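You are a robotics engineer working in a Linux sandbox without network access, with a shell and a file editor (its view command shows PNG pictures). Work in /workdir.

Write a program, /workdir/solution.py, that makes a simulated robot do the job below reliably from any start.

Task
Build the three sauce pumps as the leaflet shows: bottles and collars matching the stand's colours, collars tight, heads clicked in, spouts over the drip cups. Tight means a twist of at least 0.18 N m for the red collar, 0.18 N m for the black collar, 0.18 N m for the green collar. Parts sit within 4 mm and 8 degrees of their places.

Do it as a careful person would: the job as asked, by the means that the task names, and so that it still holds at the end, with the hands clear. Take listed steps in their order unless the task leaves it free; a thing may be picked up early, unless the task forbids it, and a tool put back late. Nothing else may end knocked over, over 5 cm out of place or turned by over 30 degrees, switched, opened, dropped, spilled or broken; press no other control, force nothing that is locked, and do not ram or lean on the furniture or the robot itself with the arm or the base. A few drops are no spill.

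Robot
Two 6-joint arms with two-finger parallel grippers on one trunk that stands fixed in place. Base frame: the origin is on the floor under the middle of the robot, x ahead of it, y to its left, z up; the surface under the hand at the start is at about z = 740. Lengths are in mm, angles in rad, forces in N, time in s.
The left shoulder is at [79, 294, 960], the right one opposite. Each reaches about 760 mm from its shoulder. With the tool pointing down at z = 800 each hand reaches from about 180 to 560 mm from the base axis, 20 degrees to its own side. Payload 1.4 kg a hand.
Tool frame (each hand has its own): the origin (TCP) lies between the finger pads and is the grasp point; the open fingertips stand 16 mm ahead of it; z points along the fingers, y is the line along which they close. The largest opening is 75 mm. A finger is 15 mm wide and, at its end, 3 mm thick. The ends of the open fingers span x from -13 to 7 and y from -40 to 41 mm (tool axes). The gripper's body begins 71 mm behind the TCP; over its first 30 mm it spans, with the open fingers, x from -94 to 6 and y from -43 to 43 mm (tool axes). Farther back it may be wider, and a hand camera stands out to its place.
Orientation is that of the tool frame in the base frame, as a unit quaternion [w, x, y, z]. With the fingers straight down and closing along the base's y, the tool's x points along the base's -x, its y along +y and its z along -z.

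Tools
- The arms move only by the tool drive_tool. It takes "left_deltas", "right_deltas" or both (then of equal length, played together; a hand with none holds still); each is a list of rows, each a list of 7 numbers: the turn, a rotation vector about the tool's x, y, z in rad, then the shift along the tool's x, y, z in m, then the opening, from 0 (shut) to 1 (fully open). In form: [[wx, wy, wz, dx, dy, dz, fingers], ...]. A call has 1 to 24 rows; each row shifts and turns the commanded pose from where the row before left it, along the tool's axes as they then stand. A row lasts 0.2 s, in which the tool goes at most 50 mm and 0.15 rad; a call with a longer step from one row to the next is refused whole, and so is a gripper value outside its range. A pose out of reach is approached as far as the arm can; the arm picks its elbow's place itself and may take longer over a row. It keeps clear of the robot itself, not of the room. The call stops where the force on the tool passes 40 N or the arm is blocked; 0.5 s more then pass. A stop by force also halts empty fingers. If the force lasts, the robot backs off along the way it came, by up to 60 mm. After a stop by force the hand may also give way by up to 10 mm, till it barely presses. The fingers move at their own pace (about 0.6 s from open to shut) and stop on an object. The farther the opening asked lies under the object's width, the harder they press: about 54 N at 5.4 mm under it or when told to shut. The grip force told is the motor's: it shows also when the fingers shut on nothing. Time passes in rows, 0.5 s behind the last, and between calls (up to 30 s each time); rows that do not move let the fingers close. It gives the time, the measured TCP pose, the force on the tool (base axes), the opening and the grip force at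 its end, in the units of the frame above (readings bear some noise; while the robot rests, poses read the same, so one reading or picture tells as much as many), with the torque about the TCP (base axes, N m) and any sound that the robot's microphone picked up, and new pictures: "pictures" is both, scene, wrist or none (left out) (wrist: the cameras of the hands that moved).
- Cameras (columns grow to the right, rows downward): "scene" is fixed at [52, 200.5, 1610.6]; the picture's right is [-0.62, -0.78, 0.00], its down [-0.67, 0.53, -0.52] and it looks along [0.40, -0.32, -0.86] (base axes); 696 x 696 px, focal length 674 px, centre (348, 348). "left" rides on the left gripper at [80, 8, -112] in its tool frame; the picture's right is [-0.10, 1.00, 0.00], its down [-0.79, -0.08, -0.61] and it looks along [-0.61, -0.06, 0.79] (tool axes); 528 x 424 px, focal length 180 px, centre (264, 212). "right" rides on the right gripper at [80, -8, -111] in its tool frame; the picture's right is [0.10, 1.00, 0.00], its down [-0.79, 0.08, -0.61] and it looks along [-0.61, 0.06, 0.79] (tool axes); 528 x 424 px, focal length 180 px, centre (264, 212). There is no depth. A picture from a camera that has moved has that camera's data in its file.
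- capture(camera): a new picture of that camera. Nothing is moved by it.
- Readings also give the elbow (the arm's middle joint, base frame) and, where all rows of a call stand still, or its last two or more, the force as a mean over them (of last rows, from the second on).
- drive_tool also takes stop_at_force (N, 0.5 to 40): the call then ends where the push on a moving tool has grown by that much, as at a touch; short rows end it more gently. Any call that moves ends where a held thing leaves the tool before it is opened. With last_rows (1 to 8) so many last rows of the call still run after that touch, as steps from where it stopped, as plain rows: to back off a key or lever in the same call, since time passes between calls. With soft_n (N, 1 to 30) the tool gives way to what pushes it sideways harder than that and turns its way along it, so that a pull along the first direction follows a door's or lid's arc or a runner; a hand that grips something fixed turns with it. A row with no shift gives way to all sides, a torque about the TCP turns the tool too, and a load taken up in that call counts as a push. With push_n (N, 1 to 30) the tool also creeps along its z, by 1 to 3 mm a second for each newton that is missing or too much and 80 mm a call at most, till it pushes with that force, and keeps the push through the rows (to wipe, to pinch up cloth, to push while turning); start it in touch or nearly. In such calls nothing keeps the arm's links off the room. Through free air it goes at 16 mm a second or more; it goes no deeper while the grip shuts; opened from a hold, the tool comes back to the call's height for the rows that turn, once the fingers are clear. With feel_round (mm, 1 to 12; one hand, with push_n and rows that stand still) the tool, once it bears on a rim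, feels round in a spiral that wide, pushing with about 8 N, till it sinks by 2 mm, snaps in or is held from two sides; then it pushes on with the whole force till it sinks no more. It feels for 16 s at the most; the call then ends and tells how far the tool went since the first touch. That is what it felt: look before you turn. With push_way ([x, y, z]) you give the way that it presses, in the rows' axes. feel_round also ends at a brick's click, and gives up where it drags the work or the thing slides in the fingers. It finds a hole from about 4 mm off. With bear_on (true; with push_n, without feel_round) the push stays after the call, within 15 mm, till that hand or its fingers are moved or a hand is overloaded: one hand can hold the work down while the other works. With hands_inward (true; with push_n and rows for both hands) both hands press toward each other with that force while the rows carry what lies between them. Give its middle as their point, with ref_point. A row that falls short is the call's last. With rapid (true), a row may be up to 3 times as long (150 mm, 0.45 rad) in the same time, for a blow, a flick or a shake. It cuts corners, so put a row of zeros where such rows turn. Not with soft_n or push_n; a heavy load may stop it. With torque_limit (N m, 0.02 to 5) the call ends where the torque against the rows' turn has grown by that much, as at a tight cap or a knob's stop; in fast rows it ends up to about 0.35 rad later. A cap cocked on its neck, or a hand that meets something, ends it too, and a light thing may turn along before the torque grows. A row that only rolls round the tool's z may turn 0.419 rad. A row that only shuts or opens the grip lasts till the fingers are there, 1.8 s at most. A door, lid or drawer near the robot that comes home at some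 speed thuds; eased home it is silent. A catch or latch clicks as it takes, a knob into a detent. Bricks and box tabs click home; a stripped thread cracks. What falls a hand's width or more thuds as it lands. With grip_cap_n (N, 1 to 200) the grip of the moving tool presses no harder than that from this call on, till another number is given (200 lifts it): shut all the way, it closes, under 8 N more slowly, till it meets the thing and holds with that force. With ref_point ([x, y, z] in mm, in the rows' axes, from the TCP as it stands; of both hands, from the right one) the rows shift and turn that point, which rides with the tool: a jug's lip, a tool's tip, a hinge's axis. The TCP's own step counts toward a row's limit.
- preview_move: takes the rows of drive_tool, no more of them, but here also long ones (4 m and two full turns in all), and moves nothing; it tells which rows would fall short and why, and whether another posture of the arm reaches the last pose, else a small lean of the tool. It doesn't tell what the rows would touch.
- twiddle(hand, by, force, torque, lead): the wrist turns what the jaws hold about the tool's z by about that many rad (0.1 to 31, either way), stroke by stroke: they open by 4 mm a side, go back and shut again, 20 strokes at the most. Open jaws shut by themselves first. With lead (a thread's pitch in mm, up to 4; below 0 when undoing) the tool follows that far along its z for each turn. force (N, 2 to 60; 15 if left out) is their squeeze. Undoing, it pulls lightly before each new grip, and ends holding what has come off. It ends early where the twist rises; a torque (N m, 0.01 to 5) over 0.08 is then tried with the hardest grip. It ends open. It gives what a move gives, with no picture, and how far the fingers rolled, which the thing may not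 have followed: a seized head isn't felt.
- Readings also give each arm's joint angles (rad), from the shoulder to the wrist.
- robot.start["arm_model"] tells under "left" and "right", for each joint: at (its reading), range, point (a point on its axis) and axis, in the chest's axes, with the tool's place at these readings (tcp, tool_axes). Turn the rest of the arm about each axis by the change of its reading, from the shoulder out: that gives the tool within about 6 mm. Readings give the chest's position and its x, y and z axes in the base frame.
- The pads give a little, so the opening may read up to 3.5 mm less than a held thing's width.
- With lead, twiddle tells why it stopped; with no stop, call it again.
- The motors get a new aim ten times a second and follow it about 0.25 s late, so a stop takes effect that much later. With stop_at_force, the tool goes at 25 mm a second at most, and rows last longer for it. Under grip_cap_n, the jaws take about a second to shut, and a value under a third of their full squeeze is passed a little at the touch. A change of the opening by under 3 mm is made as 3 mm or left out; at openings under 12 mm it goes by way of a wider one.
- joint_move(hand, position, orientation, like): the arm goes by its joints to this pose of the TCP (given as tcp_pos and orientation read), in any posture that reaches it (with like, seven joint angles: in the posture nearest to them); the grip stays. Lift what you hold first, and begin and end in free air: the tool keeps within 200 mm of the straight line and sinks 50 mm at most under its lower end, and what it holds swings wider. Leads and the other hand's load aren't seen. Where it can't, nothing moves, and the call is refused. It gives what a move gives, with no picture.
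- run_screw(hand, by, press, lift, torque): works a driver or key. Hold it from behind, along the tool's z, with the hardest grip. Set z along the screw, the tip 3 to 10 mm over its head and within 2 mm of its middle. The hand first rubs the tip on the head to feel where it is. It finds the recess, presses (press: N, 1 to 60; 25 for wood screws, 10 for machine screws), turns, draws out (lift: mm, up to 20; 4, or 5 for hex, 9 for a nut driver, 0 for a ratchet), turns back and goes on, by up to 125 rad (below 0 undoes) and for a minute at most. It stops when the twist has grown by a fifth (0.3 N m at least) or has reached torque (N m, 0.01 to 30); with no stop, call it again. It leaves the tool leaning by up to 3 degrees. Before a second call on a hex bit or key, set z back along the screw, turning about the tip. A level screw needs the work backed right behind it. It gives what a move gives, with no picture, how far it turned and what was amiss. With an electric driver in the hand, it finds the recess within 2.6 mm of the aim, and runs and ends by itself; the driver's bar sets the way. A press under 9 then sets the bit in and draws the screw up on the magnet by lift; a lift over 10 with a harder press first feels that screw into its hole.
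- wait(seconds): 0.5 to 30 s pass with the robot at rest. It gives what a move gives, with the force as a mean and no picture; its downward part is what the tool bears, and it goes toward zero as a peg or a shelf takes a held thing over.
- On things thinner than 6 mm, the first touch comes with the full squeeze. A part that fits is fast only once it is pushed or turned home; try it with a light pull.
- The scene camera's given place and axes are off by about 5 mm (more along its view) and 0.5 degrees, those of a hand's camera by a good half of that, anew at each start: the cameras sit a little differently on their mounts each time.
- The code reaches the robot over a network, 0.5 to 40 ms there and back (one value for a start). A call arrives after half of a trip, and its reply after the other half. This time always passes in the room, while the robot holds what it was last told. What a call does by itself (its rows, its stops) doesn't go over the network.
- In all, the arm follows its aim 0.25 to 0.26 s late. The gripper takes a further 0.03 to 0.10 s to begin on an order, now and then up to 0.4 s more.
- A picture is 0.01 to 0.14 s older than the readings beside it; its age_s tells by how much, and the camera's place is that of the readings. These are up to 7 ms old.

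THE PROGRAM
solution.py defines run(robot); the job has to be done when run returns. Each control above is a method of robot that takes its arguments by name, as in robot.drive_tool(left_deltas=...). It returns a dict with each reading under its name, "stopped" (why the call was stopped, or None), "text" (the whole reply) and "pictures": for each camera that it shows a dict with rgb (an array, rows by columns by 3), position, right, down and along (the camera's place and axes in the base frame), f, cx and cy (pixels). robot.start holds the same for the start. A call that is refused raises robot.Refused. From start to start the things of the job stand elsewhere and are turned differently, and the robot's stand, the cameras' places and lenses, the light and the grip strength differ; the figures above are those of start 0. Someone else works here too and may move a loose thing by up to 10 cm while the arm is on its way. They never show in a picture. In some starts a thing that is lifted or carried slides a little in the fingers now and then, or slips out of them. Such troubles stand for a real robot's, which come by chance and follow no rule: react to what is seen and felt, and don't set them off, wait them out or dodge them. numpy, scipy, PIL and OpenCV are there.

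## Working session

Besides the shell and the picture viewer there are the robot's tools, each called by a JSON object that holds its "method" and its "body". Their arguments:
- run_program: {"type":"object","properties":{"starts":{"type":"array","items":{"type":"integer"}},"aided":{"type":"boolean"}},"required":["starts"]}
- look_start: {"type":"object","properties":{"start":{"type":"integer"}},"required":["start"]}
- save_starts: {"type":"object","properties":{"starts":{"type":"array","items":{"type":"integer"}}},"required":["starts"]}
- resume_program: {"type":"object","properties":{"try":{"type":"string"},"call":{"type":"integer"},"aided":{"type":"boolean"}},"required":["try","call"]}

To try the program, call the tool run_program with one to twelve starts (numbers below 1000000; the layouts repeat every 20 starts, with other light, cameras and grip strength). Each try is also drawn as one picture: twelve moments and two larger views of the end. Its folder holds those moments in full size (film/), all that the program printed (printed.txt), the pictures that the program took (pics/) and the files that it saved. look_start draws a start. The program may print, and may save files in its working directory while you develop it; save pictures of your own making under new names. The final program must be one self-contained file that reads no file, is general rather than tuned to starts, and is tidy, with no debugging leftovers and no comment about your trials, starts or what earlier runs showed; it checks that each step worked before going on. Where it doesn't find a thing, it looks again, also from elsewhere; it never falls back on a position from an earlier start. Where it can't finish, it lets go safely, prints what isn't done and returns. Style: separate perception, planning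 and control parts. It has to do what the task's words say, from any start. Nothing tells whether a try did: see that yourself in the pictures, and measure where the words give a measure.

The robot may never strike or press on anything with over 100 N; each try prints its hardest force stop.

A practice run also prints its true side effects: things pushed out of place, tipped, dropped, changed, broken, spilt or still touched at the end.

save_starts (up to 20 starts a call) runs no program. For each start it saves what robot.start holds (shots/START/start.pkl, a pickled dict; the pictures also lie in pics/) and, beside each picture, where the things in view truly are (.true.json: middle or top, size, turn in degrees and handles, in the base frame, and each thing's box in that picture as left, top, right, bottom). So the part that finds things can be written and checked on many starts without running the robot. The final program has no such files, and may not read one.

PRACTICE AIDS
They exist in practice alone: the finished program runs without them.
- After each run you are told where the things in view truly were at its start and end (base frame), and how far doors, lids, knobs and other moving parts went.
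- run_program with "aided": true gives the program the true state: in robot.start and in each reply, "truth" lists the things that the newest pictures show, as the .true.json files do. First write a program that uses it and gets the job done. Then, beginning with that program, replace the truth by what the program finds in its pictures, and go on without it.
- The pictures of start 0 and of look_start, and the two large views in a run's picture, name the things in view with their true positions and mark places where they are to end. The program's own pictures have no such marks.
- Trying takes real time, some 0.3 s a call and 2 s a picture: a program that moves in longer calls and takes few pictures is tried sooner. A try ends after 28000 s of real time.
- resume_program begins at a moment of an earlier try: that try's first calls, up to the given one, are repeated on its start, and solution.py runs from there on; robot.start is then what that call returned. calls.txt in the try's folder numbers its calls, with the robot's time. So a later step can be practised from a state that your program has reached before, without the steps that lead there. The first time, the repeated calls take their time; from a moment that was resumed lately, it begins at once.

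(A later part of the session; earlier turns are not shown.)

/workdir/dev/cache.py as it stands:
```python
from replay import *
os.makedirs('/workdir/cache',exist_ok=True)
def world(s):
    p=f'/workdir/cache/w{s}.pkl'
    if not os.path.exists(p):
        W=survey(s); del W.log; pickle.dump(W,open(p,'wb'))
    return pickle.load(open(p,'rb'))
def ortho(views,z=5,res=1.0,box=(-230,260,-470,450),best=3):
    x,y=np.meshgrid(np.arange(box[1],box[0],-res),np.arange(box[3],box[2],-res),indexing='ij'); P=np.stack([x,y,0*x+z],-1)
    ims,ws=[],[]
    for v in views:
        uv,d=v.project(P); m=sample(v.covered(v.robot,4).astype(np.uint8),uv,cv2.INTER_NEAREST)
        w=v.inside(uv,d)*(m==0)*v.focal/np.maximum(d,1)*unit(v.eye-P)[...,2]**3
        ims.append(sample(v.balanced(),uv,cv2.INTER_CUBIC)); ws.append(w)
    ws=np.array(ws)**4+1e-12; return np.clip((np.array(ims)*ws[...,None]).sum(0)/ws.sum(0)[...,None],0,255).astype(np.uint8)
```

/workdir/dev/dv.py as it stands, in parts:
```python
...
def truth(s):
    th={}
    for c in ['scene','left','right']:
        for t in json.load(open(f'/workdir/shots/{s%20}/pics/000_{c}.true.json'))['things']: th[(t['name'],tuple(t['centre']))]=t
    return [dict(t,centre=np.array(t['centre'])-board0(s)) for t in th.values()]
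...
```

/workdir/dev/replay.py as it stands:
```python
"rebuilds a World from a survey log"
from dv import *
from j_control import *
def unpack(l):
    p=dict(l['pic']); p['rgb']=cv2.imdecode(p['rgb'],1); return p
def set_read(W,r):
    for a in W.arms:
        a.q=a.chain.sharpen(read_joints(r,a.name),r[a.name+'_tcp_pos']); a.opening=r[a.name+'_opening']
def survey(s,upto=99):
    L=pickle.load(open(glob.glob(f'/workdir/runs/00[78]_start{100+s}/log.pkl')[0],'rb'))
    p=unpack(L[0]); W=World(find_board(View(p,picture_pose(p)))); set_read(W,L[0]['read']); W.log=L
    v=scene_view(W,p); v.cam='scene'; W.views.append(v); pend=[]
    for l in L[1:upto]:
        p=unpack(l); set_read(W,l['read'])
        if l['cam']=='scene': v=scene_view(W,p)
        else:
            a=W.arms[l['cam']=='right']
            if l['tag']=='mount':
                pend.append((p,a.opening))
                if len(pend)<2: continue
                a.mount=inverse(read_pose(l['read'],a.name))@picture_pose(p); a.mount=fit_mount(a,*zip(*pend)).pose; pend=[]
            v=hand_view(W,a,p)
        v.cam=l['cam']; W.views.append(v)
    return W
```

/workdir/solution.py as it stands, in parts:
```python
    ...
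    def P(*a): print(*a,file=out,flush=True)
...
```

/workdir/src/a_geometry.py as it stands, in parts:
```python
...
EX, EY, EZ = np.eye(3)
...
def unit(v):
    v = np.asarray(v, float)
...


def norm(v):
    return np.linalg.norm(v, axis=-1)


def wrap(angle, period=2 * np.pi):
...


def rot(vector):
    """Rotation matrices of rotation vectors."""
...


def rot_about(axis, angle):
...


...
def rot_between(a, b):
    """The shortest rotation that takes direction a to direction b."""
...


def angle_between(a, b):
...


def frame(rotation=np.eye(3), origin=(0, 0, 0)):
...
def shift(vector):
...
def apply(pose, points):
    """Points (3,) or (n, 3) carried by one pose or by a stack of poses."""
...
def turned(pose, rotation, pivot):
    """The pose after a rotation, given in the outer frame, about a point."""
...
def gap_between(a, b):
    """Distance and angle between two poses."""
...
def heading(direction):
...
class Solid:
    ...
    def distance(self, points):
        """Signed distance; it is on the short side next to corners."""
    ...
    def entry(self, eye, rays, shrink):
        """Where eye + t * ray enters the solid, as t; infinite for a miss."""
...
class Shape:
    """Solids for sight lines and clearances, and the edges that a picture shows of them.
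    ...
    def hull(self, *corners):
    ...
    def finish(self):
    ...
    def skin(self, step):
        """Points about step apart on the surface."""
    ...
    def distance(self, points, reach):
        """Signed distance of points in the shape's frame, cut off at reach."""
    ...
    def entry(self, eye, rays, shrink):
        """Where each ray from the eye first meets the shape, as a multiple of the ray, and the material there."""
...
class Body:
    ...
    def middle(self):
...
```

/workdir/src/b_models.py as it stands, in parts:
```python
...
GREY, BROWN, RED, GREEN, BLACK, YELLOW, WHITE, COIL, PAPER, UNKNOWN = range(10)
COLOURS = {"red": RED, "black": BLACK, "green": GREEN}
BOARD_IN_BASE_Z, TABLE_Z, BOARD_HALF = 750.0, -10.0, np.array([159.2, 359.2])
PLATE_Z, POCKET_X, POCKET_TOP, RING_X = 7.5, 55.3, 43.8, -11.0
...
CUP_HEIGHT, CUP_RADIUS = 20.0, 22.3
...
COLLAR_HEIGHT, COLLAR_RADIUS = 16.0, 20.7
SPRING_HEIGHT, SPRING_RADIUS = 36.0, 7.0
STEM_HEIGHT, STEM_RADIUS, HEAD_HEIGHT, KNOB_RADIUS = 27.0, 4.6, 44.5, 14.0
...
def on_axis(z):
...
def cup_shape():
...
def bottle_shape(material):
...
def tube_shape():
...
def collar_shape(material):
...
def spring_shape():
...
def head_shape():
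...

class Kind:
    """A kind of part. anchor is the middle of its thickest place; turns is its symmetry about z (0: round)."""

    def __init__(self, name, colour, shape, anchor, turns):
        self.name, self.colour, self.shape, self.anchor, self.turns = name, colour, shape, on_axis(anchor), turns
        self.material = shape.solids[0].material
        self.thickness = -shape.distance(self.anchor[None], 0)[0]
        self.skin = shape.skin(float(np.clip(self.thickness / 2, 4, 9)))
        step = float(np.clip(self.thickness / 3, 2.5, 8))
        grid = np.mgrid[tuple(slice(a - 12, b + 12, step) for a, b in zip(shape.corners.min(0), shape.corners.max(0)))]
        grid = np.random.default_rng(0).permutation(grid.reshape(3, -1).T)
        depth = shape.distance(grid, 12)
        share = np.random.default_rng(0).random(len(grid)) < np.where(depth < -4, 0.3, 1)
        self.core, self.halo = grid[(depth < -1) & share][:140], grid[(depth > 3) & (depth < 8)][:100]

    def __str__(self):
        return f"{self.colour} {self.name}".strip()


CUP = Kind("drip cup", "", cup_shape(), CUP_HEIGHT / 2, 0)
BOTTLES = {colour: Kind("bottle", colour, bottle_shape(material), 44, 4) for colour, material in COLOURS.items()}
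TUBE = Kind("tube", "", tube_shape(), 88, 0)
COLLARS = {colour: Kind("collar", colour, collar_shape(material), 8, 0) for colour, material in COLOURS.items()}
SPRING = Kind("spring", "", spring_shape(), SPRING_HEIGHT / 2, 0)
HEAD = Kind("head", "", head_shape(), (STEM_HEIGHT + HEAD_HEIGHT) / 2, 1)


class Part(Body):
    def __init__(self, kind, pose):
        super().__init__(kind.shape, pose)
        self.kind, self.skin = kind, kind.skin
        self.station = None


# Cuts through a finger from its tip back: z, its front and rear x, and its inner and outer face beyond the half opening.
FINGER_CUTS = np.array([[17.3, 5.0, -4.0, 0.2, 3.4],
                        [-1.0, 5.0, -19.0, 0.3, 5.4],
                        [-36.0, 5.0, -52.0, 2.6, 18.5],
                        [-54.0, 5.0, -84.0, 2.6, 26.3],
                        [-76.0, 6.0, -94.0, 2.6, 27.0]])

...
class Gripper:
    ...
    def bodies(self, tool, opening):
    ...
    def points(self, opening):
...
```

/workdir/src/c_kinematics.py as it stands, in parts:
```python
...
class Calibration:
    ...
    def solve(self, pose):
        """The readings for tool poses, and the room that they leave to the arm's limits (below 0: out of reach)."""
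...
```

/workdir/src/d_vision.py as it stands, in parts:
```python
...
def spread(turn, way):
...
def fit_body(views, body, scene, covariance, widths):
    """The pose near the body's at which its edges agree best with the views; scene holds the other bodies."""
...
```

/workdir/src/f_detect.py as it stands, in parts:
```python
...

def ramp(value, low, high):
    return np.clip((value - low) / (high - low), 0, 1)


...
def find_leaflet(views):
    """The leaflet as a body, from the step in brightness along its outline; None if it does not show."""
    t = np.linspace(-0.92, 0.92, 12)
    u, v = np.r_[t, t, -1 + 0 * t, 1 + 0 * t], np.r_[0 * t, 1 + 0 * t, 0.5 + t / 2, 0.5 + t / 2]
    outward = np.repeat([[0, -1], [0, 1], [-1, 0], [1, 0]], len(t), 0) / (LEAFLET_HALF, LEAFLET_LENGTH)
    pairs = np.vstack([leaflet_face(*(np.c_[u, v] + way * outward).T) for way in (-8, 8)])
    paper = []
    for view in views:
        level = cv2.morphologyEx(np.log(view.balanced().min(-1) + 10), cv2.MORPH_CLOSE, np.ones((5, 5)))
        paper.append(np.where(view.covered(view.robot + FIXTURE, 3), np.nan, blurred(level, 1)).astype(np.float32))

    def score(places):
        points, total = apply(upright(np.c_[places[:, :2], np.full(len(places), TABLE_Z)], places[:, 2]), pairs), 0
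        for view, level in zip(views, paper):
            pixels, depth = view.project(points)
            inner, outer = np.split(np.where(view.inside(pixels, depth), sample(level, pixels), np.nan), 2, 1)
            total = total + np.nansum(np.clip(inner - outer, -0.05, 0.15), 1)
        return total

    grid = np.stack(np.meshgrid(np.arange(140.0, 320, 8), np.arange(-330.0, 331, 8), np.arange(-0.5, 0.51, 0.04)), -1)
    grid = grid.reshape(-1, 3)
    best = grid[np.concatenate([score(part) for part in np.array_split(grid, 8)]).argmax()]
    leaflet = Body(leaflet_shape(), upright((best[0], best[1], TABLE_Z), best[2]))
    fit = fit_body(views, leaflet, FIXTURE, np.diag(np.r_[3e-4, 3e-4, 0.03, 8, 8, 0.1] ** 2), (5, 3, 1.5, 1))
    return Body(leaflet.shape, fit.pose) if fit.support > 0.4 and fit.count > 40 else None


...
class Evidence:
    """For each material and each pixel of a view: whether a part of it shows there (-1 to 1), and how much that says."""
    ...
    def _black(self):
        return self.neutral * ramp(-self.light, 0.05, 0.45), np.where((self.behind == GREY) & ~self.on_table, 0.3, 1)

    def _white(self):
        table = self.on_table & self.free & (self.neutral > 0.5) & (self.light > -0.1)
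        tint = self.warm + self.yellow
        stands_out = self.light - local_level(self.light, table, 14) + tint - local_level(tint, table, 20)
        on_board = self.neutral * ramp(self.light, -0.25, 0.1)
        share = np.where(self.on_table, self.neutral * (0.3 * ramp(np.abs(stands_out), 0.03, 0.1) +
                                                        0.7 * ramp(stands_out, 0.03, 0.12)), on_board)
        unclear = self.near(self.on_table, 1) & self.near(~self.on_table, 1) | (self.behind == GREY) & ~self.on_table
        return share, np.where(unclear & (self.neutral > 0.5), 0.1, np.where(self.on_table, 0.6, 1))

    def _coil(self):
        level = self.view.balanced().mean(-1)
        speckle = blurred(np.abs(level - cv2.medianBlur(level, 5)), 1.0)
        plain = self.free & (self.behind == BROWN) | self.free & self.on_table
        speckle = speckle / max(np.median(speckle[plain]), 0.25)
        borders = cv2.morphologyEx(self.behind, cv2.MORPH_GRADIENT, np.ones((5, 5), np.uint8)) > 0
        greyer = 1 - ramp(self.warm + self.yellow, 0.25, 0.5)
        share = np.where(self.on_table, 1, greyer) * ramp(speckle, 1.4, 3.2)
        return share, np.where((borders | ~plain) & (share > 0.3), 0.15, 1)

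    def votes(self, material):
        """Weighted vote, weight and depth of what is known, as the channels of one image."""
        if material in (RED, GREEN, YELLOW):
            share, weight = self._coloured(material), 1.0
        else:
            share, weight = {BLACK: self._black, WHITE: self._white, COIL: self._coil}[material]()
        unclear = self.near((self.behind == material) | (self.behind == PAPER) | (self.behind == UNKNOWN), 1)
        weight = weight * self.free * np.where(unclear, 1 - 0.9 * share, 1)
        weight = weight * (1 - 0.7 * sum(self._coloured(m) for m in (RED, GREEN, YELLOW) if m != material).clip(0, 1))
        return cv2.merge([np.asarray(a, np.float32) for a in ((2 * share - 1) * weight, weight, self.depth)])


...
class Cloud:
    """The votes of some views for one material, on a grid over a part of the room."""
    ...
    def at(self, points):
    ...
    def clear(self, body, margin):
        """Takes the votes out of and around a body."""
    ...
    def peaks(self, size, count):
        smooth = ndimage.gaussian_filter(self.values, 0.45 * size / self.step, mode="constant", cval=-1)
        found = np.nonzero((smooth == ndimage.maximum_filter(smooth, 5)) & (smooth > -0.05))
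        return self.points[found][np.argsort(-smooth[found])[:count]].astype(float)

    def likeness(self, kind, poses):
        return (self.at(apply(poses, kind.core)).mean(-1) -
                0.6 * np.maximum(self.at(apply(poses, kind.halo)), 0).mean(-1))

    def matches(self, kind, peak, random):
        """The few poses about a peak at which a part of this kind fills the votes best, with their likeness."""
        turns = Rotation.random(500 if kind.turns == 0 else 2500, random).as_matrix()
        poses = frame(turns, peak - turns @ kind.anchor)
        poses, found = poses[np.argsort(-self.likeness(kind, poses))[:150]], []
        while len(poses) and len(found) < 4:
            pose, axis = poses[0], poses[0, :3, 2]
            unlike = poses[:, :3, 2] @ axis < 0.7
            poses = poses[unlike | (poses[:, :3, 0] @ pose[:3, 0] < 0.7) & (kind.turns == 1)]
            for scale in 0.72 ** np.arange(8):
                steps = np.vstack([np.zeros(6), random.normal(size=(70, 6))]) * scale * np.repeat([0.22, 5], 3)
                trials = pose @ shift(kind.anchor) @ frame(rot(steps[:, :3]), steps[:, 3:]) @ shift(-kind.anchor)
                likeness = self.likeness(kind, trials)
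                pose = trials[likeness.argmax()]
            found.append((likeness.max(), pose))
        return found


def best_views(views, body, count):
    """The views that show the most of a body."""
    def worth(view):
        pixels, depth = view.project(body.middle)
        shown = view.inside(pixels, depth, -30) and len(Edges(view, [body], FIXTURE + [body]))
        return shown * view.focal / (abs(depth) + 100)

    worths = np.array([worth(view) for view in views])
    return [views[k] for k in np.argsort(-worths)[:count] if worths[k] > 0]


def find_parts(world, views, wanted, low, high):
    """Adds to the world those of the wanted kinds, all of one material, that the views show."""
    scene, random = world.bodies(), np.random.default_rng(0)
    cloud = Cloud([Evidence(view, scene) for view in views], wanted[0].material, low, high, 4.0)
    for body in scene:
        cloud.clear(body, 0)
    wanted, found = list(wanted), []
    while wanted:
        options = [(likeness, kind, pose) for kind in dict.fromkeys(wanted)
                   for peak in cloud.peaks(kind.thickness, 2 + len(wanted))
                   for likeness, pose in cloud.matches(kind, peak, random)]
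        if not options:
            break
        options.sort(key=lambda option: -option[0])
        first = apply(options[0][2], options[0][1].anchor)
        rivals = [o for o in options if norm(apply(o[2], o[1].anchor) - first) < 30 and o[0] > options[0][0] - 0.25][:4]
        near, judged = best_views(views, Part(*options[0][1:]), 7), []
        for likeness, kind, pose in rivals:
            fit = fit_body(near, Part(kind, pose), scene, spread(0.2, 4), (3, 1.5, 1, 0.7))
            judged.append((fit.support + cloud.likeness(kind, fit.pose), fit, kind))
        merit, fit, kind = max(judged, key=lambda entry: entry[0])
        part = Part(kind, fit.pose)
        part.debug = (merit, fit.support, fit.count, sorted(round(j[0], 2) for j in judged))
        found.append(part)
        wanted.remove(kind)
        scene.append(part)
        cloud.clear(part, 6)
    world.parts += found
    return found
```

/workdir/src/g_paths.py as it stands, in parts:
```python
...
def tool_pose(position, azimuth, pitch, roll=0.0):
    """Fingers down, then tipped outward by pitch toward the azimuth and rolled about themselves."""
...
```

View /workdir/pics/m.png

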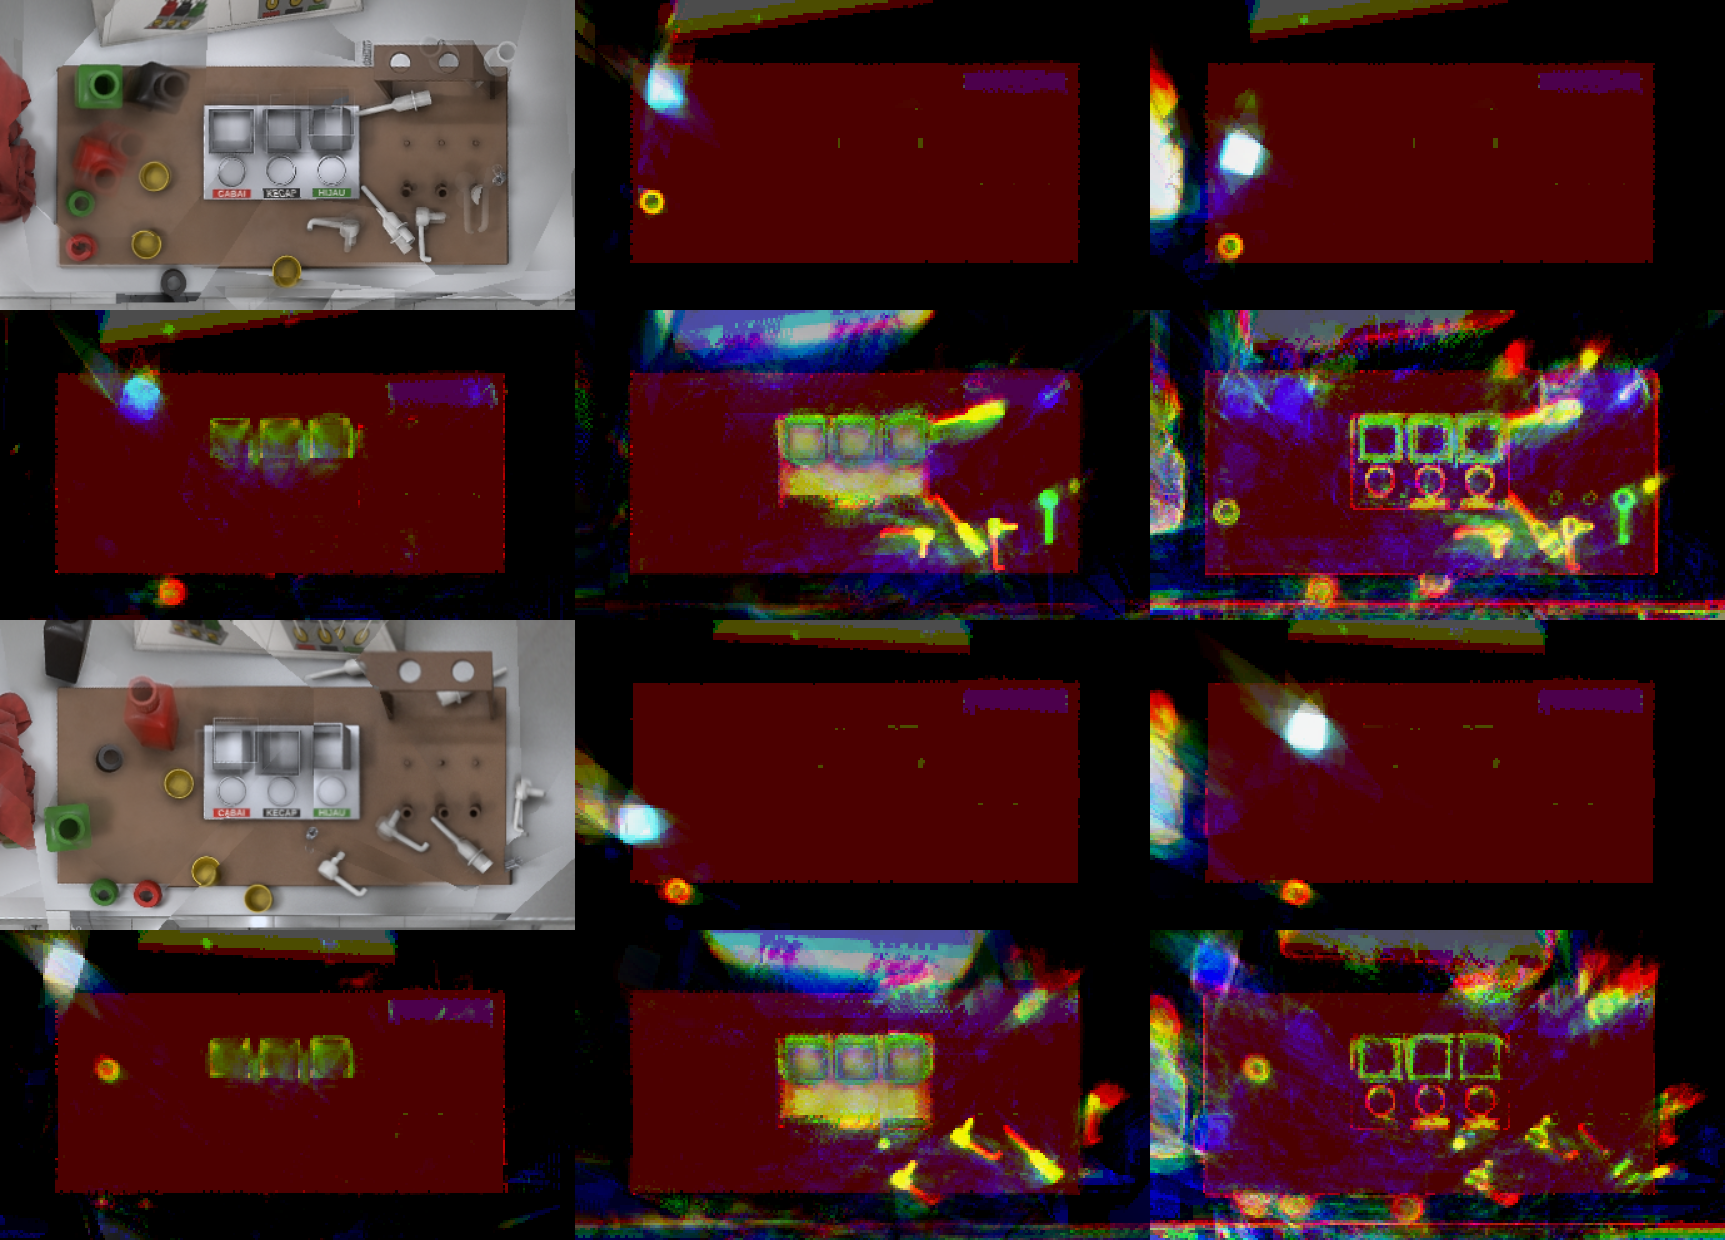

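```bash
cd /workdir && python - <<'E'
s=open('src/b_models.py').read()
a=s.index('class Kind:'); b=s.index('class Part(Body)')
s=s[:a]+'''class Kind:
    """A kind of part. anchor is the middle of its thickest place and turns its symmetry about z (0: round).

    rests lists the directions of its own frame that point up when it lies still on a level top.
    """

    def __init__(self, name, colour, shape, anchor, turns, rests):
        self.name, self.colour, self.shape, self.anchor, self.turns = name, colour, shape, on_axis(anchor), turns
        self.rests, self.material = unit(rests), shape.solids[0].material
        self.thickness = -shape.solids[0].distance(self.anchor[None])[0] if name != "tube" else 10
        self.thickness = max(-solid.distance(self.anchor[None])[0] for solid in shape.solids)
        self.skin = shape.skin(float(np.clip(self.thickness / 2, 4, 9)))
        self.corners = shape.corners[ConvexHull(shape.corners).vertices]
        step, random = float(np.clip(self.thickness / 3, 2.5, 8)), np.random.default_rng(0)
        grid = np.mgrid[tuple(slice(a - 12, b + 12, step) for a, b in zip(shape.corners.min(0), shape.corners.max(0)))]
        grid = random.permutation(grid.reshape(3, -1).T)
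        depth = shape.distance(grid, 12)
        kept = random.random(len(grid)) < np.where(depth < -4, 0.3, 1)
        self.core, self.halo = grid[(depth < -1) & kept][:140], grid[(depth > 3) & (depth < 8)][:100]

    def __str__(self):
        return f"{self.colour} {self.name}".strip()

    def nearest_rest(self, poses):
        """For each pose: the one of rests that is nearest to pointing up, as a direction in the outer frame."""
        azimuth = heading(poses[..., 2, :3])
        if self.turns:
            azimuth = azimuth - wrap(azimuth, 2 * np.pi / self.turns)
        ups = self.rests @ np.swapaxes(poses[..., :3, :3] @ rot_about(EZ, azimuth), -1, -2)
        return np.take_along_axis(ups, ups[..., 2:].argmax(-2)[..., None], -2)[..., 0, :]

    def hover(self, poses):
        """How far above the ground the part's lowest point is."""
        corners = apply(poses, self.corners)
        return (corners[..., 2] - ground(corners)).min(-1)


def ground(points):
    x, y = points[..., 0], points[..., 1]
    on_board = (np.abs(x) < BOARD_HALF[0]) & (np.abs(y) < BOARD_HALF[1])
    return np.where((x > -55.2) & (x < 94.7) & (np.abs(y) < 124.6), PLATE_Z, np.where(on_board, 0, TABLE_Z))


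CUP = Kind("drip cup", "", cup_shape(), CUP_HEIGHT / 2, 0, [EZ, -EZ])
BOTTLES = {colour: Kind("bottle", colour, bottle_shape(material), 44, 4, [EZ, EX])
           for colour, material in COLOURS.items()}
TUBE = Kind("tube", "", tube_shape(), 80, 0, [EZ, (1, 0, 0.13), -EZ])
COLLARS = {colour: Kind("collar", colour, collar_shape(material), COLLAR_HEIGHT / 2, 0, [EZ, EX, -EZ])
           for colour, material in COLOURS.items()}
SPRING = Kind("spring", "", spring_shape(), SPRING_HEIGHT / 2, 0, [EZ, EX, -EZ])
HEAD = Kind("head", "", head_shape(), (STEM_HEIGHT + HEAD_HEIGHT) / 2, 1, [EZ, (-0.15, 1, 0), (-0.15, -1, 0), -EZ])


'''+s[b:]
s=s.replace('''        self.thickness = -shape.solids[0].distance(self.anchor[None])[0] if name != "tube" else 10\n''','')
open('src/b_models.py','w').write(s)

s=open('src/f_detect.py').read()
s=s.replace("np.where(unclear & (self.neutral > 0.5), 0.1, np.where(self.on_table, 0.6, 1))","np.where(unclear & (self.neutral > 0.5), 0, np.where(self.on_table, 0.6, 1))")
s=s.replace("np.where((borders | ~plain) & (share > 0.3), 0.15, 1)","np.where((borders | ~plain) & (share > 0.3), 0.03, 1)")
s=s.replace("1 - 0.9 * share, 1)","share < 0.3, 1)")
s=s.replace('''        return self.neutral * ramp(-self.light, 0.05, 0.45), np.where((self.behind == GREY) & ~self.on_table, 0.3, 1)
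''','''        share = (1 - ramp(np.hypot(self.warm, self.yellow) + 0.12 * self.light, 0.12, 0.24)) * ramp(-self.light, -0.1, 0.3)
        return share, np.where((self.behind == GREY) & ~self.on_table & (share > 0.3), 0.1, 1)
''')
s=s.replace("(smooth > -0.05))","(smooth > 0.02))")
a=s.index('    def likeness(self'); b=s.index('def best_views')
s=s[:a]+'''    def likeness(self, kind, poses):
        """How well a part at each pose fills the votes, stands out from them, and could lie still."""
        filled = self.at(apply(poses, kind.core)).mean(-1) - np.maximum(self.at(apply(poses, kind.halo)), 0).mean(-1)
        resting = np.exp(40 * (kind.nearest_rest(poses)[..., 2] - 1))
        return filled + 0.08 * resting - 0.02 * np.clip(np.abs(kind.hover(poses)) - 1, 0, 8)

    def matches(self, kind, peak, random):
        """The few poses about a peak at which a part of this kind is most likely, with their likeness."""
        turns = Rotation.random(400 if kind.turns == 0 else 1500, random).as_matrix()
        poses = frame(turns, peak - turns @ kind.anchor)
        poses = np.concatenate([poses, shift(-kind.hover(poses)[:, None] * EZ) @ poses])
        poses, found = poses[np.argsort(-self.likeness(kind, poses))[:200]], []
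        while len(poses) and len(found) < 4:
            pose = poses[0]
            unlike = poses[:, :3, 2] @ pose[:3, 2] < 0.7
            poses = poses[unlike | (poses[:, :3, 0] @ pose[:3, 0] < 0.7) & (kind.turns == 1)]
            for scale in 0.75 ** np.arange(9):
                steps = np.vstack([np.zeros(6), random.normal(size=(50, 6))]) * scale * np.repeat([0.22, 5], 3)
                trials = pose @ shift(kind.anchor) @ frame(rot(steps[:, :3]), steps[:, 3:]) @ shift(-kind.anchor)
                likeness = self.likeness(kind, trials)
                pose = trials[likeness.argmax()]
            found.append((likeness.max(), kind, pose))
        return found


'''+s[b:]
a=s.index('def find_parts')
s=s[:a]+'''def laid_to_rest(kind, pose):
    """The nearest pose at which the part lies still on the ground, or stands plumb in a holder."""
    pose = turned(pose, rot_between(kind.nearest_rest(pose), EZ), apply(pose, kind.anchor))
    hover = kind.hover(pose)
    return shift(-hover * EZ) @ pose if hover < 4 else pose


def fit_part(views, part, scene, turn, way, widths):
    """The best fit near the part's pose; one at rest is preferred to a free one that is hardly better."""
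    free = fit_body(views, part, scene, spread(turn, way), widths)
    resting = laid_to_rest(part.kind, free.pose)
    if gap_between(resting, free.pose)[1] > 2.5 * turn:
        return free
    level = fit_body(views, Body(part.shape, resting), scene, np.diag(np.r_[0.004, 0.004, turn, way, way, 0.4] ** 2),
                     widths[-3:])
    level.support += 0.03
    return max(free, level, key=lambda fit: fit.support)


def find_parts(world, views, wanted, low, high):
    """Adds to the world those of the wanted kinds, all of one material, that the views show."""
    scene, random = world.bodies(), np.random.default_rng(0)
    cloud = Cloud([Evidence(view, scene) for view in views], wanted[0].material, low, high, 4.0)
    for body in scene:
        cloud.clear(body, 0)
    wanted, found = list(wanted), []
    groups = [[option for kind in dict.fromkeys(wanted) for option in cloud.matches(kind, peak, random)]
              for peak in cloud.peaks(wanted[0].thickness, 4 + 2 * len(wanted))]
    while wanted and groups:
        groups = [sorted(((cloud.likeness(kind, pose), kind, pose) for _, kind, pose in group if kind in wanted),
                         key=lambda option: -option[0]) for group in groups]
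        groups = sorted(filter(None, groups), key=lambda group: group[0][0])
        if not groups or groups[-1][0][0] < -0.1:
            break
        rivals = groups.pop()
        rivals = [option[1:] for option in rivals[:4] if option[0] > rivals[0][0] - 0.25]
        if rivals[0][0].turns != 1:
            kind, pose = rivals[0]
            rivals.append((kind, turned(pose, rot(np.pi * pose[:3, 0]), apply(pose, kind.shape.centre))))
        near, judged = best_views(views, Part(*rivals[0]), 7), []
        for kind, pose in rivals:
            fit = fit_part(near, Part(kind, pose), scene, 0.2, 4, (3, 1.5, 1, 0.7))
            judged.append((2 * fit.support + cloud.likeness(kind, fit.pose), fit, kind))
        merit, fit, kind = max(judged, key=lambda entry: entry[0])
        part = Part(kind, fit.pose)
        part.debug = (merit, fit.support, fit.count, sorted(round(j[0], 2) for j in judged))
        if merit > 0.95 and fit.support > 0.3:
            found.append(part)
            wanted.remove(kind)
            scene.append(part)
            cloud.clear(part, 6)
        else:
            world.rejected.append(part)
    world.parts += found
    return found
'''
open('src/f_detect.py','w').write(s)
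E
cat > dev/det.py <<'E'
from cache import *
LOW,HIGH=(-232,-470,-9),(262,450,135)
def run(s):
    W=world(s); W.obstacles=[find_leaflet(W.views)]; T=truth(s); out=[]; t0=time.time()
    for wanted in [[BOTTLES[c]] for c in('green','red','black')]+[[CUP]*3]+[[COLLARS[c]] for c in COLOURS]+[[TUBE]*3+[HEAD]*3,[SPRING]*3]:
        W.rejected=[]
        t=time.time(); F=find_parts(W,W.views[1:],wanted,LOW,HIGH); t=time.time()-t
        if len(F)<len(wanted): out.append(f'{s:2d} MISSING {len(wanted)-len(F)} of {wanted[0]}; rejected '+'; '.join(f'{p.kind} {p.middle.round(0)} {p.debug[0]:.2f} {p.debug[1]:.2f}' for p in W.rejected[:3]))
        for p in F:
            c=[x for x in T if p.kind.name.split()[-1] in x['name'] and p.kind.colour in x['name']]
            x=min(c,key=lambda x:norm(x['centre']-p.middle)) if c else None
            tilt=np.degrees(angle_between(p.pose[:3,2],EZ)); err=norm(x['centre']-p.middle) if x else 99
            if p.kind==SPRING: tilt=min(tilt,180-tilt)
            if (err<2.5 and abs(tilt-x['tilt'])<5) or (err>40 and p.debug[0]>1.6 and (len(c)<3 and p.kind.colour=='' or not c)): continue
            out.append(f"{s:2d} {str(p.kind):13s} {p.middle.round(0)} tilt {tilt:4.0f} | err {err:5.1f} tilt {x['tilt'] if x else -1:3d} of {len(c)} | merit {p.debug[0]:.2f} sup {p.debug[1]:.2f} n {p.debug[2]} {np.array(p.debug[3])} t {t:.1f}")
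    pickle.dump([(str(p.kind),p.pose) for p in W.parts]+[('leaflet',W.obstacles[0].pose)],open(f'cache/p{s}.pkl','wb'))
    return '\n'.join(out+[f'{s:2d} time {time.time()-t0:.0f}'])
if __name__=='__main__':
    from multiprocessing import Pool
    with Pool(2) as P:
        for o in P.imap(run,[int(a) for a in sys.argv[1:]] or range(20)): print(o,flush=True)
E
export OMP_NUM_THREADS=1 OPENBLAS_NUM_THREADS=1; time python dev/det.py
```

```text
 0 MISSING 1 of red collar; rejected red collar [-62. 420.  11.] 0.71 0.16; red collar [ -4. 417.  16.] 0.56 0.18; red collar [ 22. 422.  11.] 0.71 0.14
 0 black collar  [-189.  173.   -2.] tilt  180 | err   0.4 tilt   0 of 1 | merit 1.73 sup 0.49 n 445 [1.43 1.72 1.73] t 1.5
 0 time 24
 1 MISSING 1 of red collar; rejected red collar [-25. 417.  11.] 0.79 0.22; red collar [  5. 419.  11.] 0.71 0.18; red collar [-76. 436.  11.] 0.63 0.25
 1 head          [-135. -354.   10.] tilt   90 | err 120.0 tilt   2 of 2 | merit 1.41 sup 0.45 n 519 [0.73 1.32 1.37 1.41] t 6.5
 1 time 23
 2 MISSING 1 of red collar; rejected red collar [-76. 431.   6.] 0.55 0.23; red collar [  8. 431.  11.] 0.60 0.10; red collar [ -0. 418.  11.] 0.73 0.19
 2 time 22
 3 MISSING 1 of red collar; rejected red collar [ 20. 436.  11.] 0.75 0.12; red collar [-70. 437.   7.] 0.73 0.26; red collar [-74. 433.  11.] 0.74 0.22
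 3 black collar  [ 41. 277.   8.] tilt  180 | err   0.2 tilt   0 of 1 | merit 1.74 sup 0.53 n 411 [1.67 1.67 1.74] t 1.7
 3 MISSING 1 of tube; rejected tube [-29.  30.  27.] 0.57 0.19; tube [-42.  23.  18.] 0.79 0.26; tube [-42.  29.  19.] 0.77 0.25
 3 head          [ -38. -393.   -0.] tilt   90 | err 195.4 tilt  90 of 2 | merit 1.57 sup 0.58 n 543 [0.63 0.83 0.95 1.57] t 10.0
 3 spring        [-124. -367.    5.] tilt    3 | err   3.5 tilt   0 of 3 | merit 1.26 sup 0.35 n 162 [0.85 0.88 1.25 1.25 1.26] t 3.8
 3 spring        [119. 413.  -3.] tilt   90 | err 501.0 tilt   0 of 3 | merit 1.10 sup 0.34 n 228 [0.45 0.6  0.64 1.02 1.1 ] t 3.8
 3 time 27
 4 MISSING 1 of red collar; rejected red collar [ 56. 434.  11.] 0.92 0.21; red collar [-35. 420.  -2.] 0.82 0.22; red collar [ 15. 433.  11.] 0.69 0.16
 4 green collar  [-189.  295.   -3.] tilt    0 | err  99.0 tilt  -1 of 0 | merit 1.43 sup 0.63 n 418 [1.02 1.43] t 1.3
 4 time 22
 5 MISSING 1 of red collar; rejected red collar [-38. 406.  11.] 0.83 0.22; red collar [-28. 436.  11.] 0.67 0.11; red collar [-69. 435.  10.] 0.88 0.19
 5 head          [-187. -237.    0.] tilt   90 | err  57.7 tilt  92 of 2 | merit 1.05 sup 0.36 n 564 [0.76 0.87 0.95 1.05] t 5.4
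 5 time 22
 6 MISSING 1 of red collar; rejected red collar [ 58. 432.  10.] 1.03 0.25; red collar [ 58. 432.  11.] 1.04 0.25; red collar [ 27. 423.  11.] 0.82 0.23
 6 time 22
 7 MISSING 1 of red collar; rejected red collar [-22. 429.  11.] 0.77 0.18; red collar [-68. 433.  10.] 0.78 0.20; red collar [-27. 430.  11.] 0.81 0.17
 7 head          [-135. -330.   41.] tilt   91 | err 154.7 tilt  90 of 2 | merit 1.33 sup 0.43 n 450 [1.12 1.22 1.24 1.33] t 5.3
 7 spring        [225. 117.  -3.] tilt   90 | err 253.4 tilt   0 of 3 | merit 1.44 sup 0.45 n 115 [1.31 1.37 1.37 1.4  1.44] t 2.6
 7 time 22
 8 MISSING 1 of red collar; rejected red collar [ -3. 428.  -2.] 0.74 0.14; red collar [-16. 428.  10.] 0.66 0.14; red collar [-70. 424.  11.] 0.85 0.19
 8 head          [ -71. -366.   37.] tilt   92 | err 197.6 tilt  90 of 2 | merit 1.38 sup 0.41 n 609 [1.08 1.1  1.22 1.38] t 7.6
 8 spring        [176. -73.   7.] tilt   90 | err   4.5 tilt  70 of 3 | merit 1.32 sup 0.39 n 231 [1.04 1.09 1.28 1.29 1.32] t 3.6
 8 spring        [211. 207.   2.] tilt   90 | err 282.8 tilt  70 of 3 | merit 0.98 sup 0.40 n 133 [0.66 0.77 0.95 0.97 0.98] t 3.6
 8 time 24
 9 MISSING 1 of red collar; rejected red collar [-26. 433.  11.] 0.70 0.12; red collar [  4. 437.  11.] 0.69 0.10; red collar [ 11. 416.   3.] 0.71 0.23
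 9 time 21
10 MISSING 1 of red collar; rejected red collar [-15. 420.  -2.] 0.76 0.13; red collar [-19. 428.  11.] 0.82 0.19; red collar [-23. 417.  10.] 0.80 0.19
10 time 23
11 MISSING 1 of red collar; rejected red collar [-40. 436.  18.] 0.43 0.10; red collar [-13. 439.  11.] 0.59 0.13; red collar [-26. 431.  15.] 0.41 0.13
11 time 22
12 MISSING 1 of red collar; rejected red collar [ -5. 420.  11.] 0.71 0.18; red collar [-19. 427.  11.] 0.83 0.22; red collar [-70. 441.  11.] 0.49 0.16
12 black collar  [-185.  147.   -3.] tilt  180 | err   0.8 tilt   0 of 1 | merit 1.57 sup 0.56 n 449 [1.53 1.56 1.57] t 1.6
12 time 24
13 red collar    [104. 414.  12.] tilt   77 | err 346.0 tilt   0 of 1 | merit 0.97 sup 0.32 n 388 [0.81 0.85 0.89 0.9  0.97] t 1.7
13 time 22
14 MISSING 1 of red collar; rejected red collar [ -0. 434.  11.] 0.58 0.13; red collar [-37. 419.  -1.] 0.76 0.20; red collar [-23. 419.  10.] 0.78 0.20
14 time 25
15 MISSING 1 of red collar; rejected red collar [-36. 419.  -2.] 0.64 0.14; red collar [-63. 414.  11.] 0.97 0.28; red collar [-36. 403.  13.] 0.84 0.25
15 time 26
16 MISSING 1 of red collar; rejected red collar [-35. 421.  -2.] 0.77 0.18; red collar [-35. 421.  -2.] 0.82 0.18; red collar [-20. 421.  -2.] 0.77 0.14
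16 spring        [216.  85.  -3.] tilt   90 | err 169.5 tilt   0 of 3 | merit 1.12 sup 0.44 n 63 [1.07 1.08 1.1  1.11 1.12] t 3.0
16 time 26
17 MISSING 1 of red collar; rejected red collar [-70. 437.  10.] 0.80 0.17; red collar [-71. 438.  11.] 0.80 0.15; red collar [-46. 438.  11.] 0.69 0.11
17 MISSING 1 of tube; rejected tube [-41.  24.  19.] 0.80 0.28; tube [-221.  356.   49.] 0.32 0.12; tube [ 161. -337.   60.] 0.65 0.29
17 head          [-103. -145.   20.] tilt  137 | err  11.4 tilt  90 of 2 | merit 1.47 sup 0.44 n 508 [1.24 1.25 1.41 1.47] t 7.4
17 spring        [ 157. -262.   18.] tilt    0 | err 111.1 tilt   0 of 2 | merit 1.46 sup 0.44 n 231 [0.78 1.38 1.43 1.45 1.46] t 2.7
17 time 24
18 MISSING 1 of red collar; rejected red collar [-75. 433.  11.] 0.88 0.24; red collar [-55. 417.   3.] 0.81 0.23; red collar [ 14. 417.   5.] 0.81 0.28
18 head          [ -53. -389.   -0.] tilt   90 | err 142.3 tilt  89 of 2 | merit 1.06 sup 0.42 n 580 [0.72 0.82 0.83 1.06] t 7.8
18 time 24
19 time 22
real	4m53.625s
user	9m21.757s
sys	0m16.425s
```

```bash
cd /workdir && python - <<'E'
s=open('src/f_detect.py').read()
s=s.replace('''        return filled + 0.08 * resting - 0.02''','''        resting = resting * np.where(poses[..., 2, 2] > 0.9, 2 if kind.stands else 1, 1)
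        return filled + 0.08 * resting - 0.02''')
s=s.replace('''def best_views(''','''def find_heaps(world, views, low, high):
    """Bodies about what is coloured and too big to be a part, such as a cloth."""
    scene, heaps = world.bodies(), []
    evidence = [Evidence(view, scene) for view in views]
    clouds = [Cloud(evidence, material, low, high, 8.0) for material in (RED, GREEN, YELLOW)]
    labels, count = ndimage.label(ndimage.binary_opening(np.max([cloud.values for cloud in clouds], 0) > 0.3))
    for points in (clouds[0].points[labels == k + 1] for k in range(count)):
        if len(points) > 800:
            shape, cells = Shape(UNKNOWN), np.floor(points[:, :2] / 64)
            for cell in np.unique(cells, axis=0):
                inside = points[(cells == cell).all(1)]
                inside = np.vstack([inside, inside * (1, 1, 0) + TABLE_Z * EZ])
                outer = inside[np.unique((inside @ unit(STAR).T).argmax(0))]
                shape.hull(*[outer + 5 * way for way in np.vstack([np.eye(3), -np.eye(3)])])
            heaps.append(Body(shape.finish(), np.eye(4)))
    return heaps


def best_views(''')
s=s.replace('''def ramp(''','''STAR = np.array([way for way in itertools.product((-1, 0, 1), repeat=3) if any(way)], float)


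def ramp(''',1)
s=s.replace("    return Body(leaflet.shape, fit.pose) if","    return Body(leaflet.shape, fit.pose) if")
s=s.replace("plain = self.free & (self.behind == BROWN) | self.free & self.on_table","plain = self.free & ((self.behind == BROWN) | self.on_table)")
s=s.replace("unclear = self.near((self.behind == material) | (self.behind == PAPER) | (self.behind == UNKNOWN), 1)","unclear = self.near(self.behind == material, 1) | self.near((self.behind == PAPER) | (self.behind == UNKNOWN), 3)")
open('src/f_detect.py','w').write(s)
s=open('src/b_models.py').read()
s=s.replace("        self.rests, self.material = unit(rests), shape.solids[0].material\n","        self.rests, self.material = unit(rests), shape.solids[0].material\n        self.stands = name in (\"drip cup\", \"bottle\", \"collar\")\n")
open('src/b_models.py','w').write(s)
s=open('dev/det.py').read()
s=s.replace("        W.rejected=[]\n","        W.rejected=[]\n        if wanted[0]==CUP: W.obstacles+=find_heaps(W,W.views,(-260,-560,-6),(330,660,230)); out.append(f'{s:2d} heaps '+str([(len(b.shape.solids),b.shape.corners.min(0).round(),b.shape.corners.max(0).round()) for b in W.obstacles[1:]]).replace('array',''))\n")
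s=s.replace("[('leaflet',W.obstacles[0].pose)]","[('obstacles',W.obstacles)]")
open('dev/det.py','w').write(s)
E
export OMP_NUM_THREADS=1 OPENBLAS_NUM_THREADS=1; time python dev/det.py | grep -v time
```

```text
 0 heaps [(21, ([-97., 395., -15.]), ([161., 653., 151.]))]
 0 black collar  [-189.  173.   -2.] tilt  180 | err   0.4 tilt   0 of 1 | merit 1.73 sup 0.49 n 444 [1.51 1.72 1.73] t 1.5
 1 heaps [(17, ([-105.,  395.,  -15.]), ([145., 629., 159.]))]
 1 head          [-135. -354.   10.] tilt   90 | err 120.0 tilt   2 of 2 | merit 1.41 sup 0.45 n 519 [0.73 1.32 1.37 1.41] t 6.0
 2 heaps [(19, ([-97., 387., -15.]), ([145., 661., 151.]))]
 3 heaps [(17, ([-105.,  395.,  -15.]), ([145., 605., 151.]))]
 3 MISSING 1 of tube; rejected tube [-42.  23.  18.] 0.79 0.26; tube [-42.  29.  19.] 0.77 0.25; tube [-39.  30.  13.] 0.72 0.26
 3 head          [ -38. -393.   -0.] tilt   90 | err 195.4 tilt  90 of 2 | merit 1.57 sup 0.58 n 543 [0.63 0.83 0.95 1.57] t 9.7
 3 MISSING 1 of spring; rejected spring [ 189. -329.   -3.] 1.02 0.28; spring [ 174. -243.    8.] 1.05 0.27; spring [ 138. -254.   21.] 0.74 0.28
 3 spring        [-124. -367.    5.] tilt    3 | err   3.5 tilt   0 of 3 | merit 1.26 sup 0.35 n 162 [0.88 0.97 1.25 1.25 1.26] t 4.2
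 4 green bottle  [207. 280.  18.] tilt   90 | err  25.7 tilt  90 of 1 | merit 1.16 sup 0.40 n 609 [0.37 0.5  0.56 1.04 1.16] t 1.6
 4 heaps [(20, ([-97., 387., -15.]), ([145., 661., 151.]))]
 4 green collar  [-189.  294.   -3.] tilt    0 | err  99.0 tilt  -1 of 0 | merit 1.52 sup 0.64 n 415 [1.   1.52] t 1.5
 5 heaps [(20, ([-105.,  387.,  -15.]), ([145., 661., 159.]))]
 5 head          [-187. -237.    0.] tilt   90 | err  57.7 tilt  92 of 2 | merit 1.05 sup 0.36 n 564 [0.76 0.87 0.95 1.05] t 5.7
 6 green bottle  [208. 295.  18.] tilt   90 | err  25.1 tilt  90 of 1 | merit 1.06 sup 0.33 n 622 [0.24 0.41 0.53 0.54 1.06] t 1.6
 6 heaps [(21, ([-105.,  371.,  -15.]), ([145., 661., 159.]))]
 6 MISSING 1 of red collar; rejected red collar [ 77. 337.  21.] 0.99 0.26
 7 heaps [(17, ([-97., 395., -15.]), ([129., 661., 151.]))]
 7 head          [-135. -330.   41.] tilt   91 | err 154.7 tilt  90 of 2 | merit 1.33 sup 0.43 n 450 [1.12 1.22 1.24 1.33] t 5.3
 7 spring        [227. 117.  -3.] tilt   90 | err 254.8 tilt   0 of 3 | merit 1.38 sup 0.44 n 120 [1.28 1.3  1.35 1.36 1.38] t 2.8
 8 heaps [(18, ([-97., 395., -15.]), ([145., 653., 159.]))]
 8 drip cup      [-165.  230.    4.] tilt   20 | err   4.4 tilt  32 of 3 | merit 1.50 sup 0.57 n 262 [1.23 1.24 1.3  1.32 1.5 ] t 2.4
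 8 head          [ -71. -366.   37.] tilt   92 | err 197.6 tilt  90 of 2 | merit 1.38 sup 0.41 n 609 [1.08 1.1  1.22 1.38] t 8.6
 8 spring        [176. -73.   7.] tilt   90 | err   4.3 tilt  70 of 3 | merit 1.30 sup 0.38 n 232 [1.04 1.05 1.27 1.28 1.3 ] t 3.4
 8 spring        [216. 204.  -3.] tilt   90 | err 280.8 tilt  70 of 3 | merit 1.10 sup 0.44 n 105 [0.76 0.78 0.92 0.97 1.1 ] t 3.4
 9 heaps [(17, ([-97., 395., -15.]), ([145., 629., 207.]))]
10 heaps [(19, ([-97., 387., -15.]), ([145., 661., 191.]))]
11 heaps [(18, ([-97., 371., -15.]), ([145., 637., 151.]))]
12 heaps [(20, ([-97., 387., -15.]), ([145., 661., 167.]))]
13 heaps [(17, ([-105.,  395.,  -15.]), ([137., 605., 231.]))]
14 heaps [(22, ([-137.,  395.,  -15.]), ([145., 661., 151.]))]
15 heaps [(19, ([-97., 387., -15.]), ([145., 661., 151.]))]
16 heaps [(19, ([-97., 387., -15.]), ([145., 653., 159.]))]
16 head          [-159.  -43.   28.] tilt   95 | err  30.8 tilt  93 of 2 | merit 1.01 sup 0.45 n 504 [0.45 0.66 0.83 1.01] t 7.8
16 spring        [-168.  -77.   -3.] tilt   90 | err 323.3 tilt   0 of 3 | merit 1.34 sup 0.48 n 191 [1.2  1.23 1.25 1.34] t 2.6
16 spring        [216.  85.  -3.] tilt   90 | err 169.6 tilt   0 of 3 | merit 1.09 sup 0.43 n 64 [1.01 1.05 1.07 1.07 1.09] t 2.6
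17 heaps [(19, ([-97., 395., -15.]), ([145., 661., 175.]))]
17 MISSING 1 of tube; rejected tube [-48.  21.  19.] 0.70 0.24; tube [-221.  356.   49.] 0.32 0.12; tube [ 161. -337.   60.] 0.65 0.29
17 head          [-103. -145.   20.] tilt  137 | err  11.4 tilt  90 of 2 | merit 1.47 sup 0.44 n 508 [1.24 1.25 1.41 1.47] t 7.9
17 spring        [ 236. -206.   -3.] tilt   90 | err 168.0 tilt   0 of 2 | merit 1.00 sup 0.33 n 76 [0.27 0.6  0.67 1.  ] t 2.5
18 heaps [(19, ([-105.,  387.,  -15.]), ([145., 645., 151.]))]
18 head          [ 150. -129.   14.] tilt   90 | err 177.5 tilt  90 of 2 | merit 1.20 sup 0.52 n 536 [0.77 0.79 1.2  1.2 ] t 7.5
18 spring        [176. -19.   7.] tilt   90 | err   5.1 tilt  70 of 3 | merit 1.54 sup 0.49 n 231 [0.88 0.93 1.35 1.37 1.54] t 2.9
19 heaps [(18, ([-89., 387., -15.]), ([129., 661., 143.]))]
real	4m35.435s
user	8m48.660s
sys	0m15.515s
```

```bash
cd /workdir
cat > dev/t.py <<'E'
from cache import *
print(len(GRIPPER.finger_skin),len(GRIPPER.body_skin),[len(k.skin) for k in (CUP,BOTTLES['red'],TUBE,COLLARS['red'],SPRING,HEAD)])
for s in range(20):
    W=world(s); r=[a.root for a in W.arms]
    print(s,OFFS[s][:2].round(),'L',np.array([norm((r[0]-(55,y,0))[:2]) for y in (80,0,-80)]).round(),'R',np.array([norm((r[1]-(55,y,0))[:2]) for y in (80,0,-80)]).round())
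a=W.arms[1]; P=tool_pose(np.random.rand(100000,3)*100,0,np.random.rand(100000)); t=time.time(); a.model.solve(P); print(time.time()-t)
E
python dev/t.py; head -12 runs/007_start100/calls.txt; ls runs/007_start100
```

```text
178 204 [236, 372, 327, 432, 137, 356]
1 1.3 s drive_tool
2 2.2 s drive_tool
3 2.2 s capture
4 3.6 s drive_tool
5 4.5 s drive_tool
6 4.6 s capture
7 6.7 s drive_tool
8 10.7 s drive_tool
9 10.7 s capture
10 16.3 s drive_tool
11 17.4 s drive_tool
12 17.4 s capture
calls.txt
film
film.png
log.pkl
out.txt
pics
printed.txt
solution.pyTraceback (most recent call last):
  File "/workdir/dev/t.py", line 5, in <module>
    print(s,OFFS[s][:2].round(),'L',np.array([norm((r[0]-(55,y,0))[:2]) for y in (80,0,-80)]).round(),'R',np.array([norm((r[1]-(55,y,0))[:2]) for y in (80,0,-80)]).round())
            ^^^^^^^^^^^^^^^^^
AttributeError: 'tuple' object has no attribute 'round'. Did you mean: 'count'?
```

```bash
cd /workdir && sed -i 's/OFFS\[s\]\[:2\].round()/OFFS[s]/' dev/t.py && python dev/t.py
```

```text
178 204 [236, 372, 327, 432, 137, 356]
0 (0, 0) L [632. 687. 745.] R [503. 478. 466.]
1 (0, -50) L [671. 727. 788.] R [493. 476. 473.]
2 (-50, 50) L [575. 628. 686.] R [503. 470. 450.]
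3 (50, 150) L [597. 636. 682.] R [644. 606. 576.]
4 (-50, 50) L [556. 610. 670.] R [515. 482. 461.]
5 (-50, -50) L [636. 696. 760.] R [462. 445. 441.]
6 (0, 50) L [590. 641. 698.] R [541. 511. 491.]
7 (-50, 0) L [607. 664. 725.] R [470. 444. 432.]
8 (0, -50) L [662. 720. 781.] R [516. 501. 497.]
9 (-50, 100) L [539. 588. 643.] R [525. 486. 457.]
10 (-50, -50) L [634. 694. 758.] R [455. 437. 433.]
11 (-50, 100) L [543. 593. 648.] R [518. 478. 449.]
12 (0, 50) L [604. 654. 710.] R [535. 504. 484.]
13 (0, 0) L [630. 684. 744.] R [523. 499. 488.]
14 (0, 0) L [630. 685. 744.] R [507. 483. 472.]
15 (-50, 50) L [551. 606. 667.] R [507. 474. 454.]
16 (-50, 0) L [592. 650. 712.] R [491. 465. 453.]
17 (-50, 50) L [562. 616. 676.] R [488. 455. 435.]
18 (0, 0) L [619. 674. 734.] R [511. 487. 476.]
19 (0, -50) L [671. 728. 789.] R [496. 480. 477.]
0.08213376998901367
```

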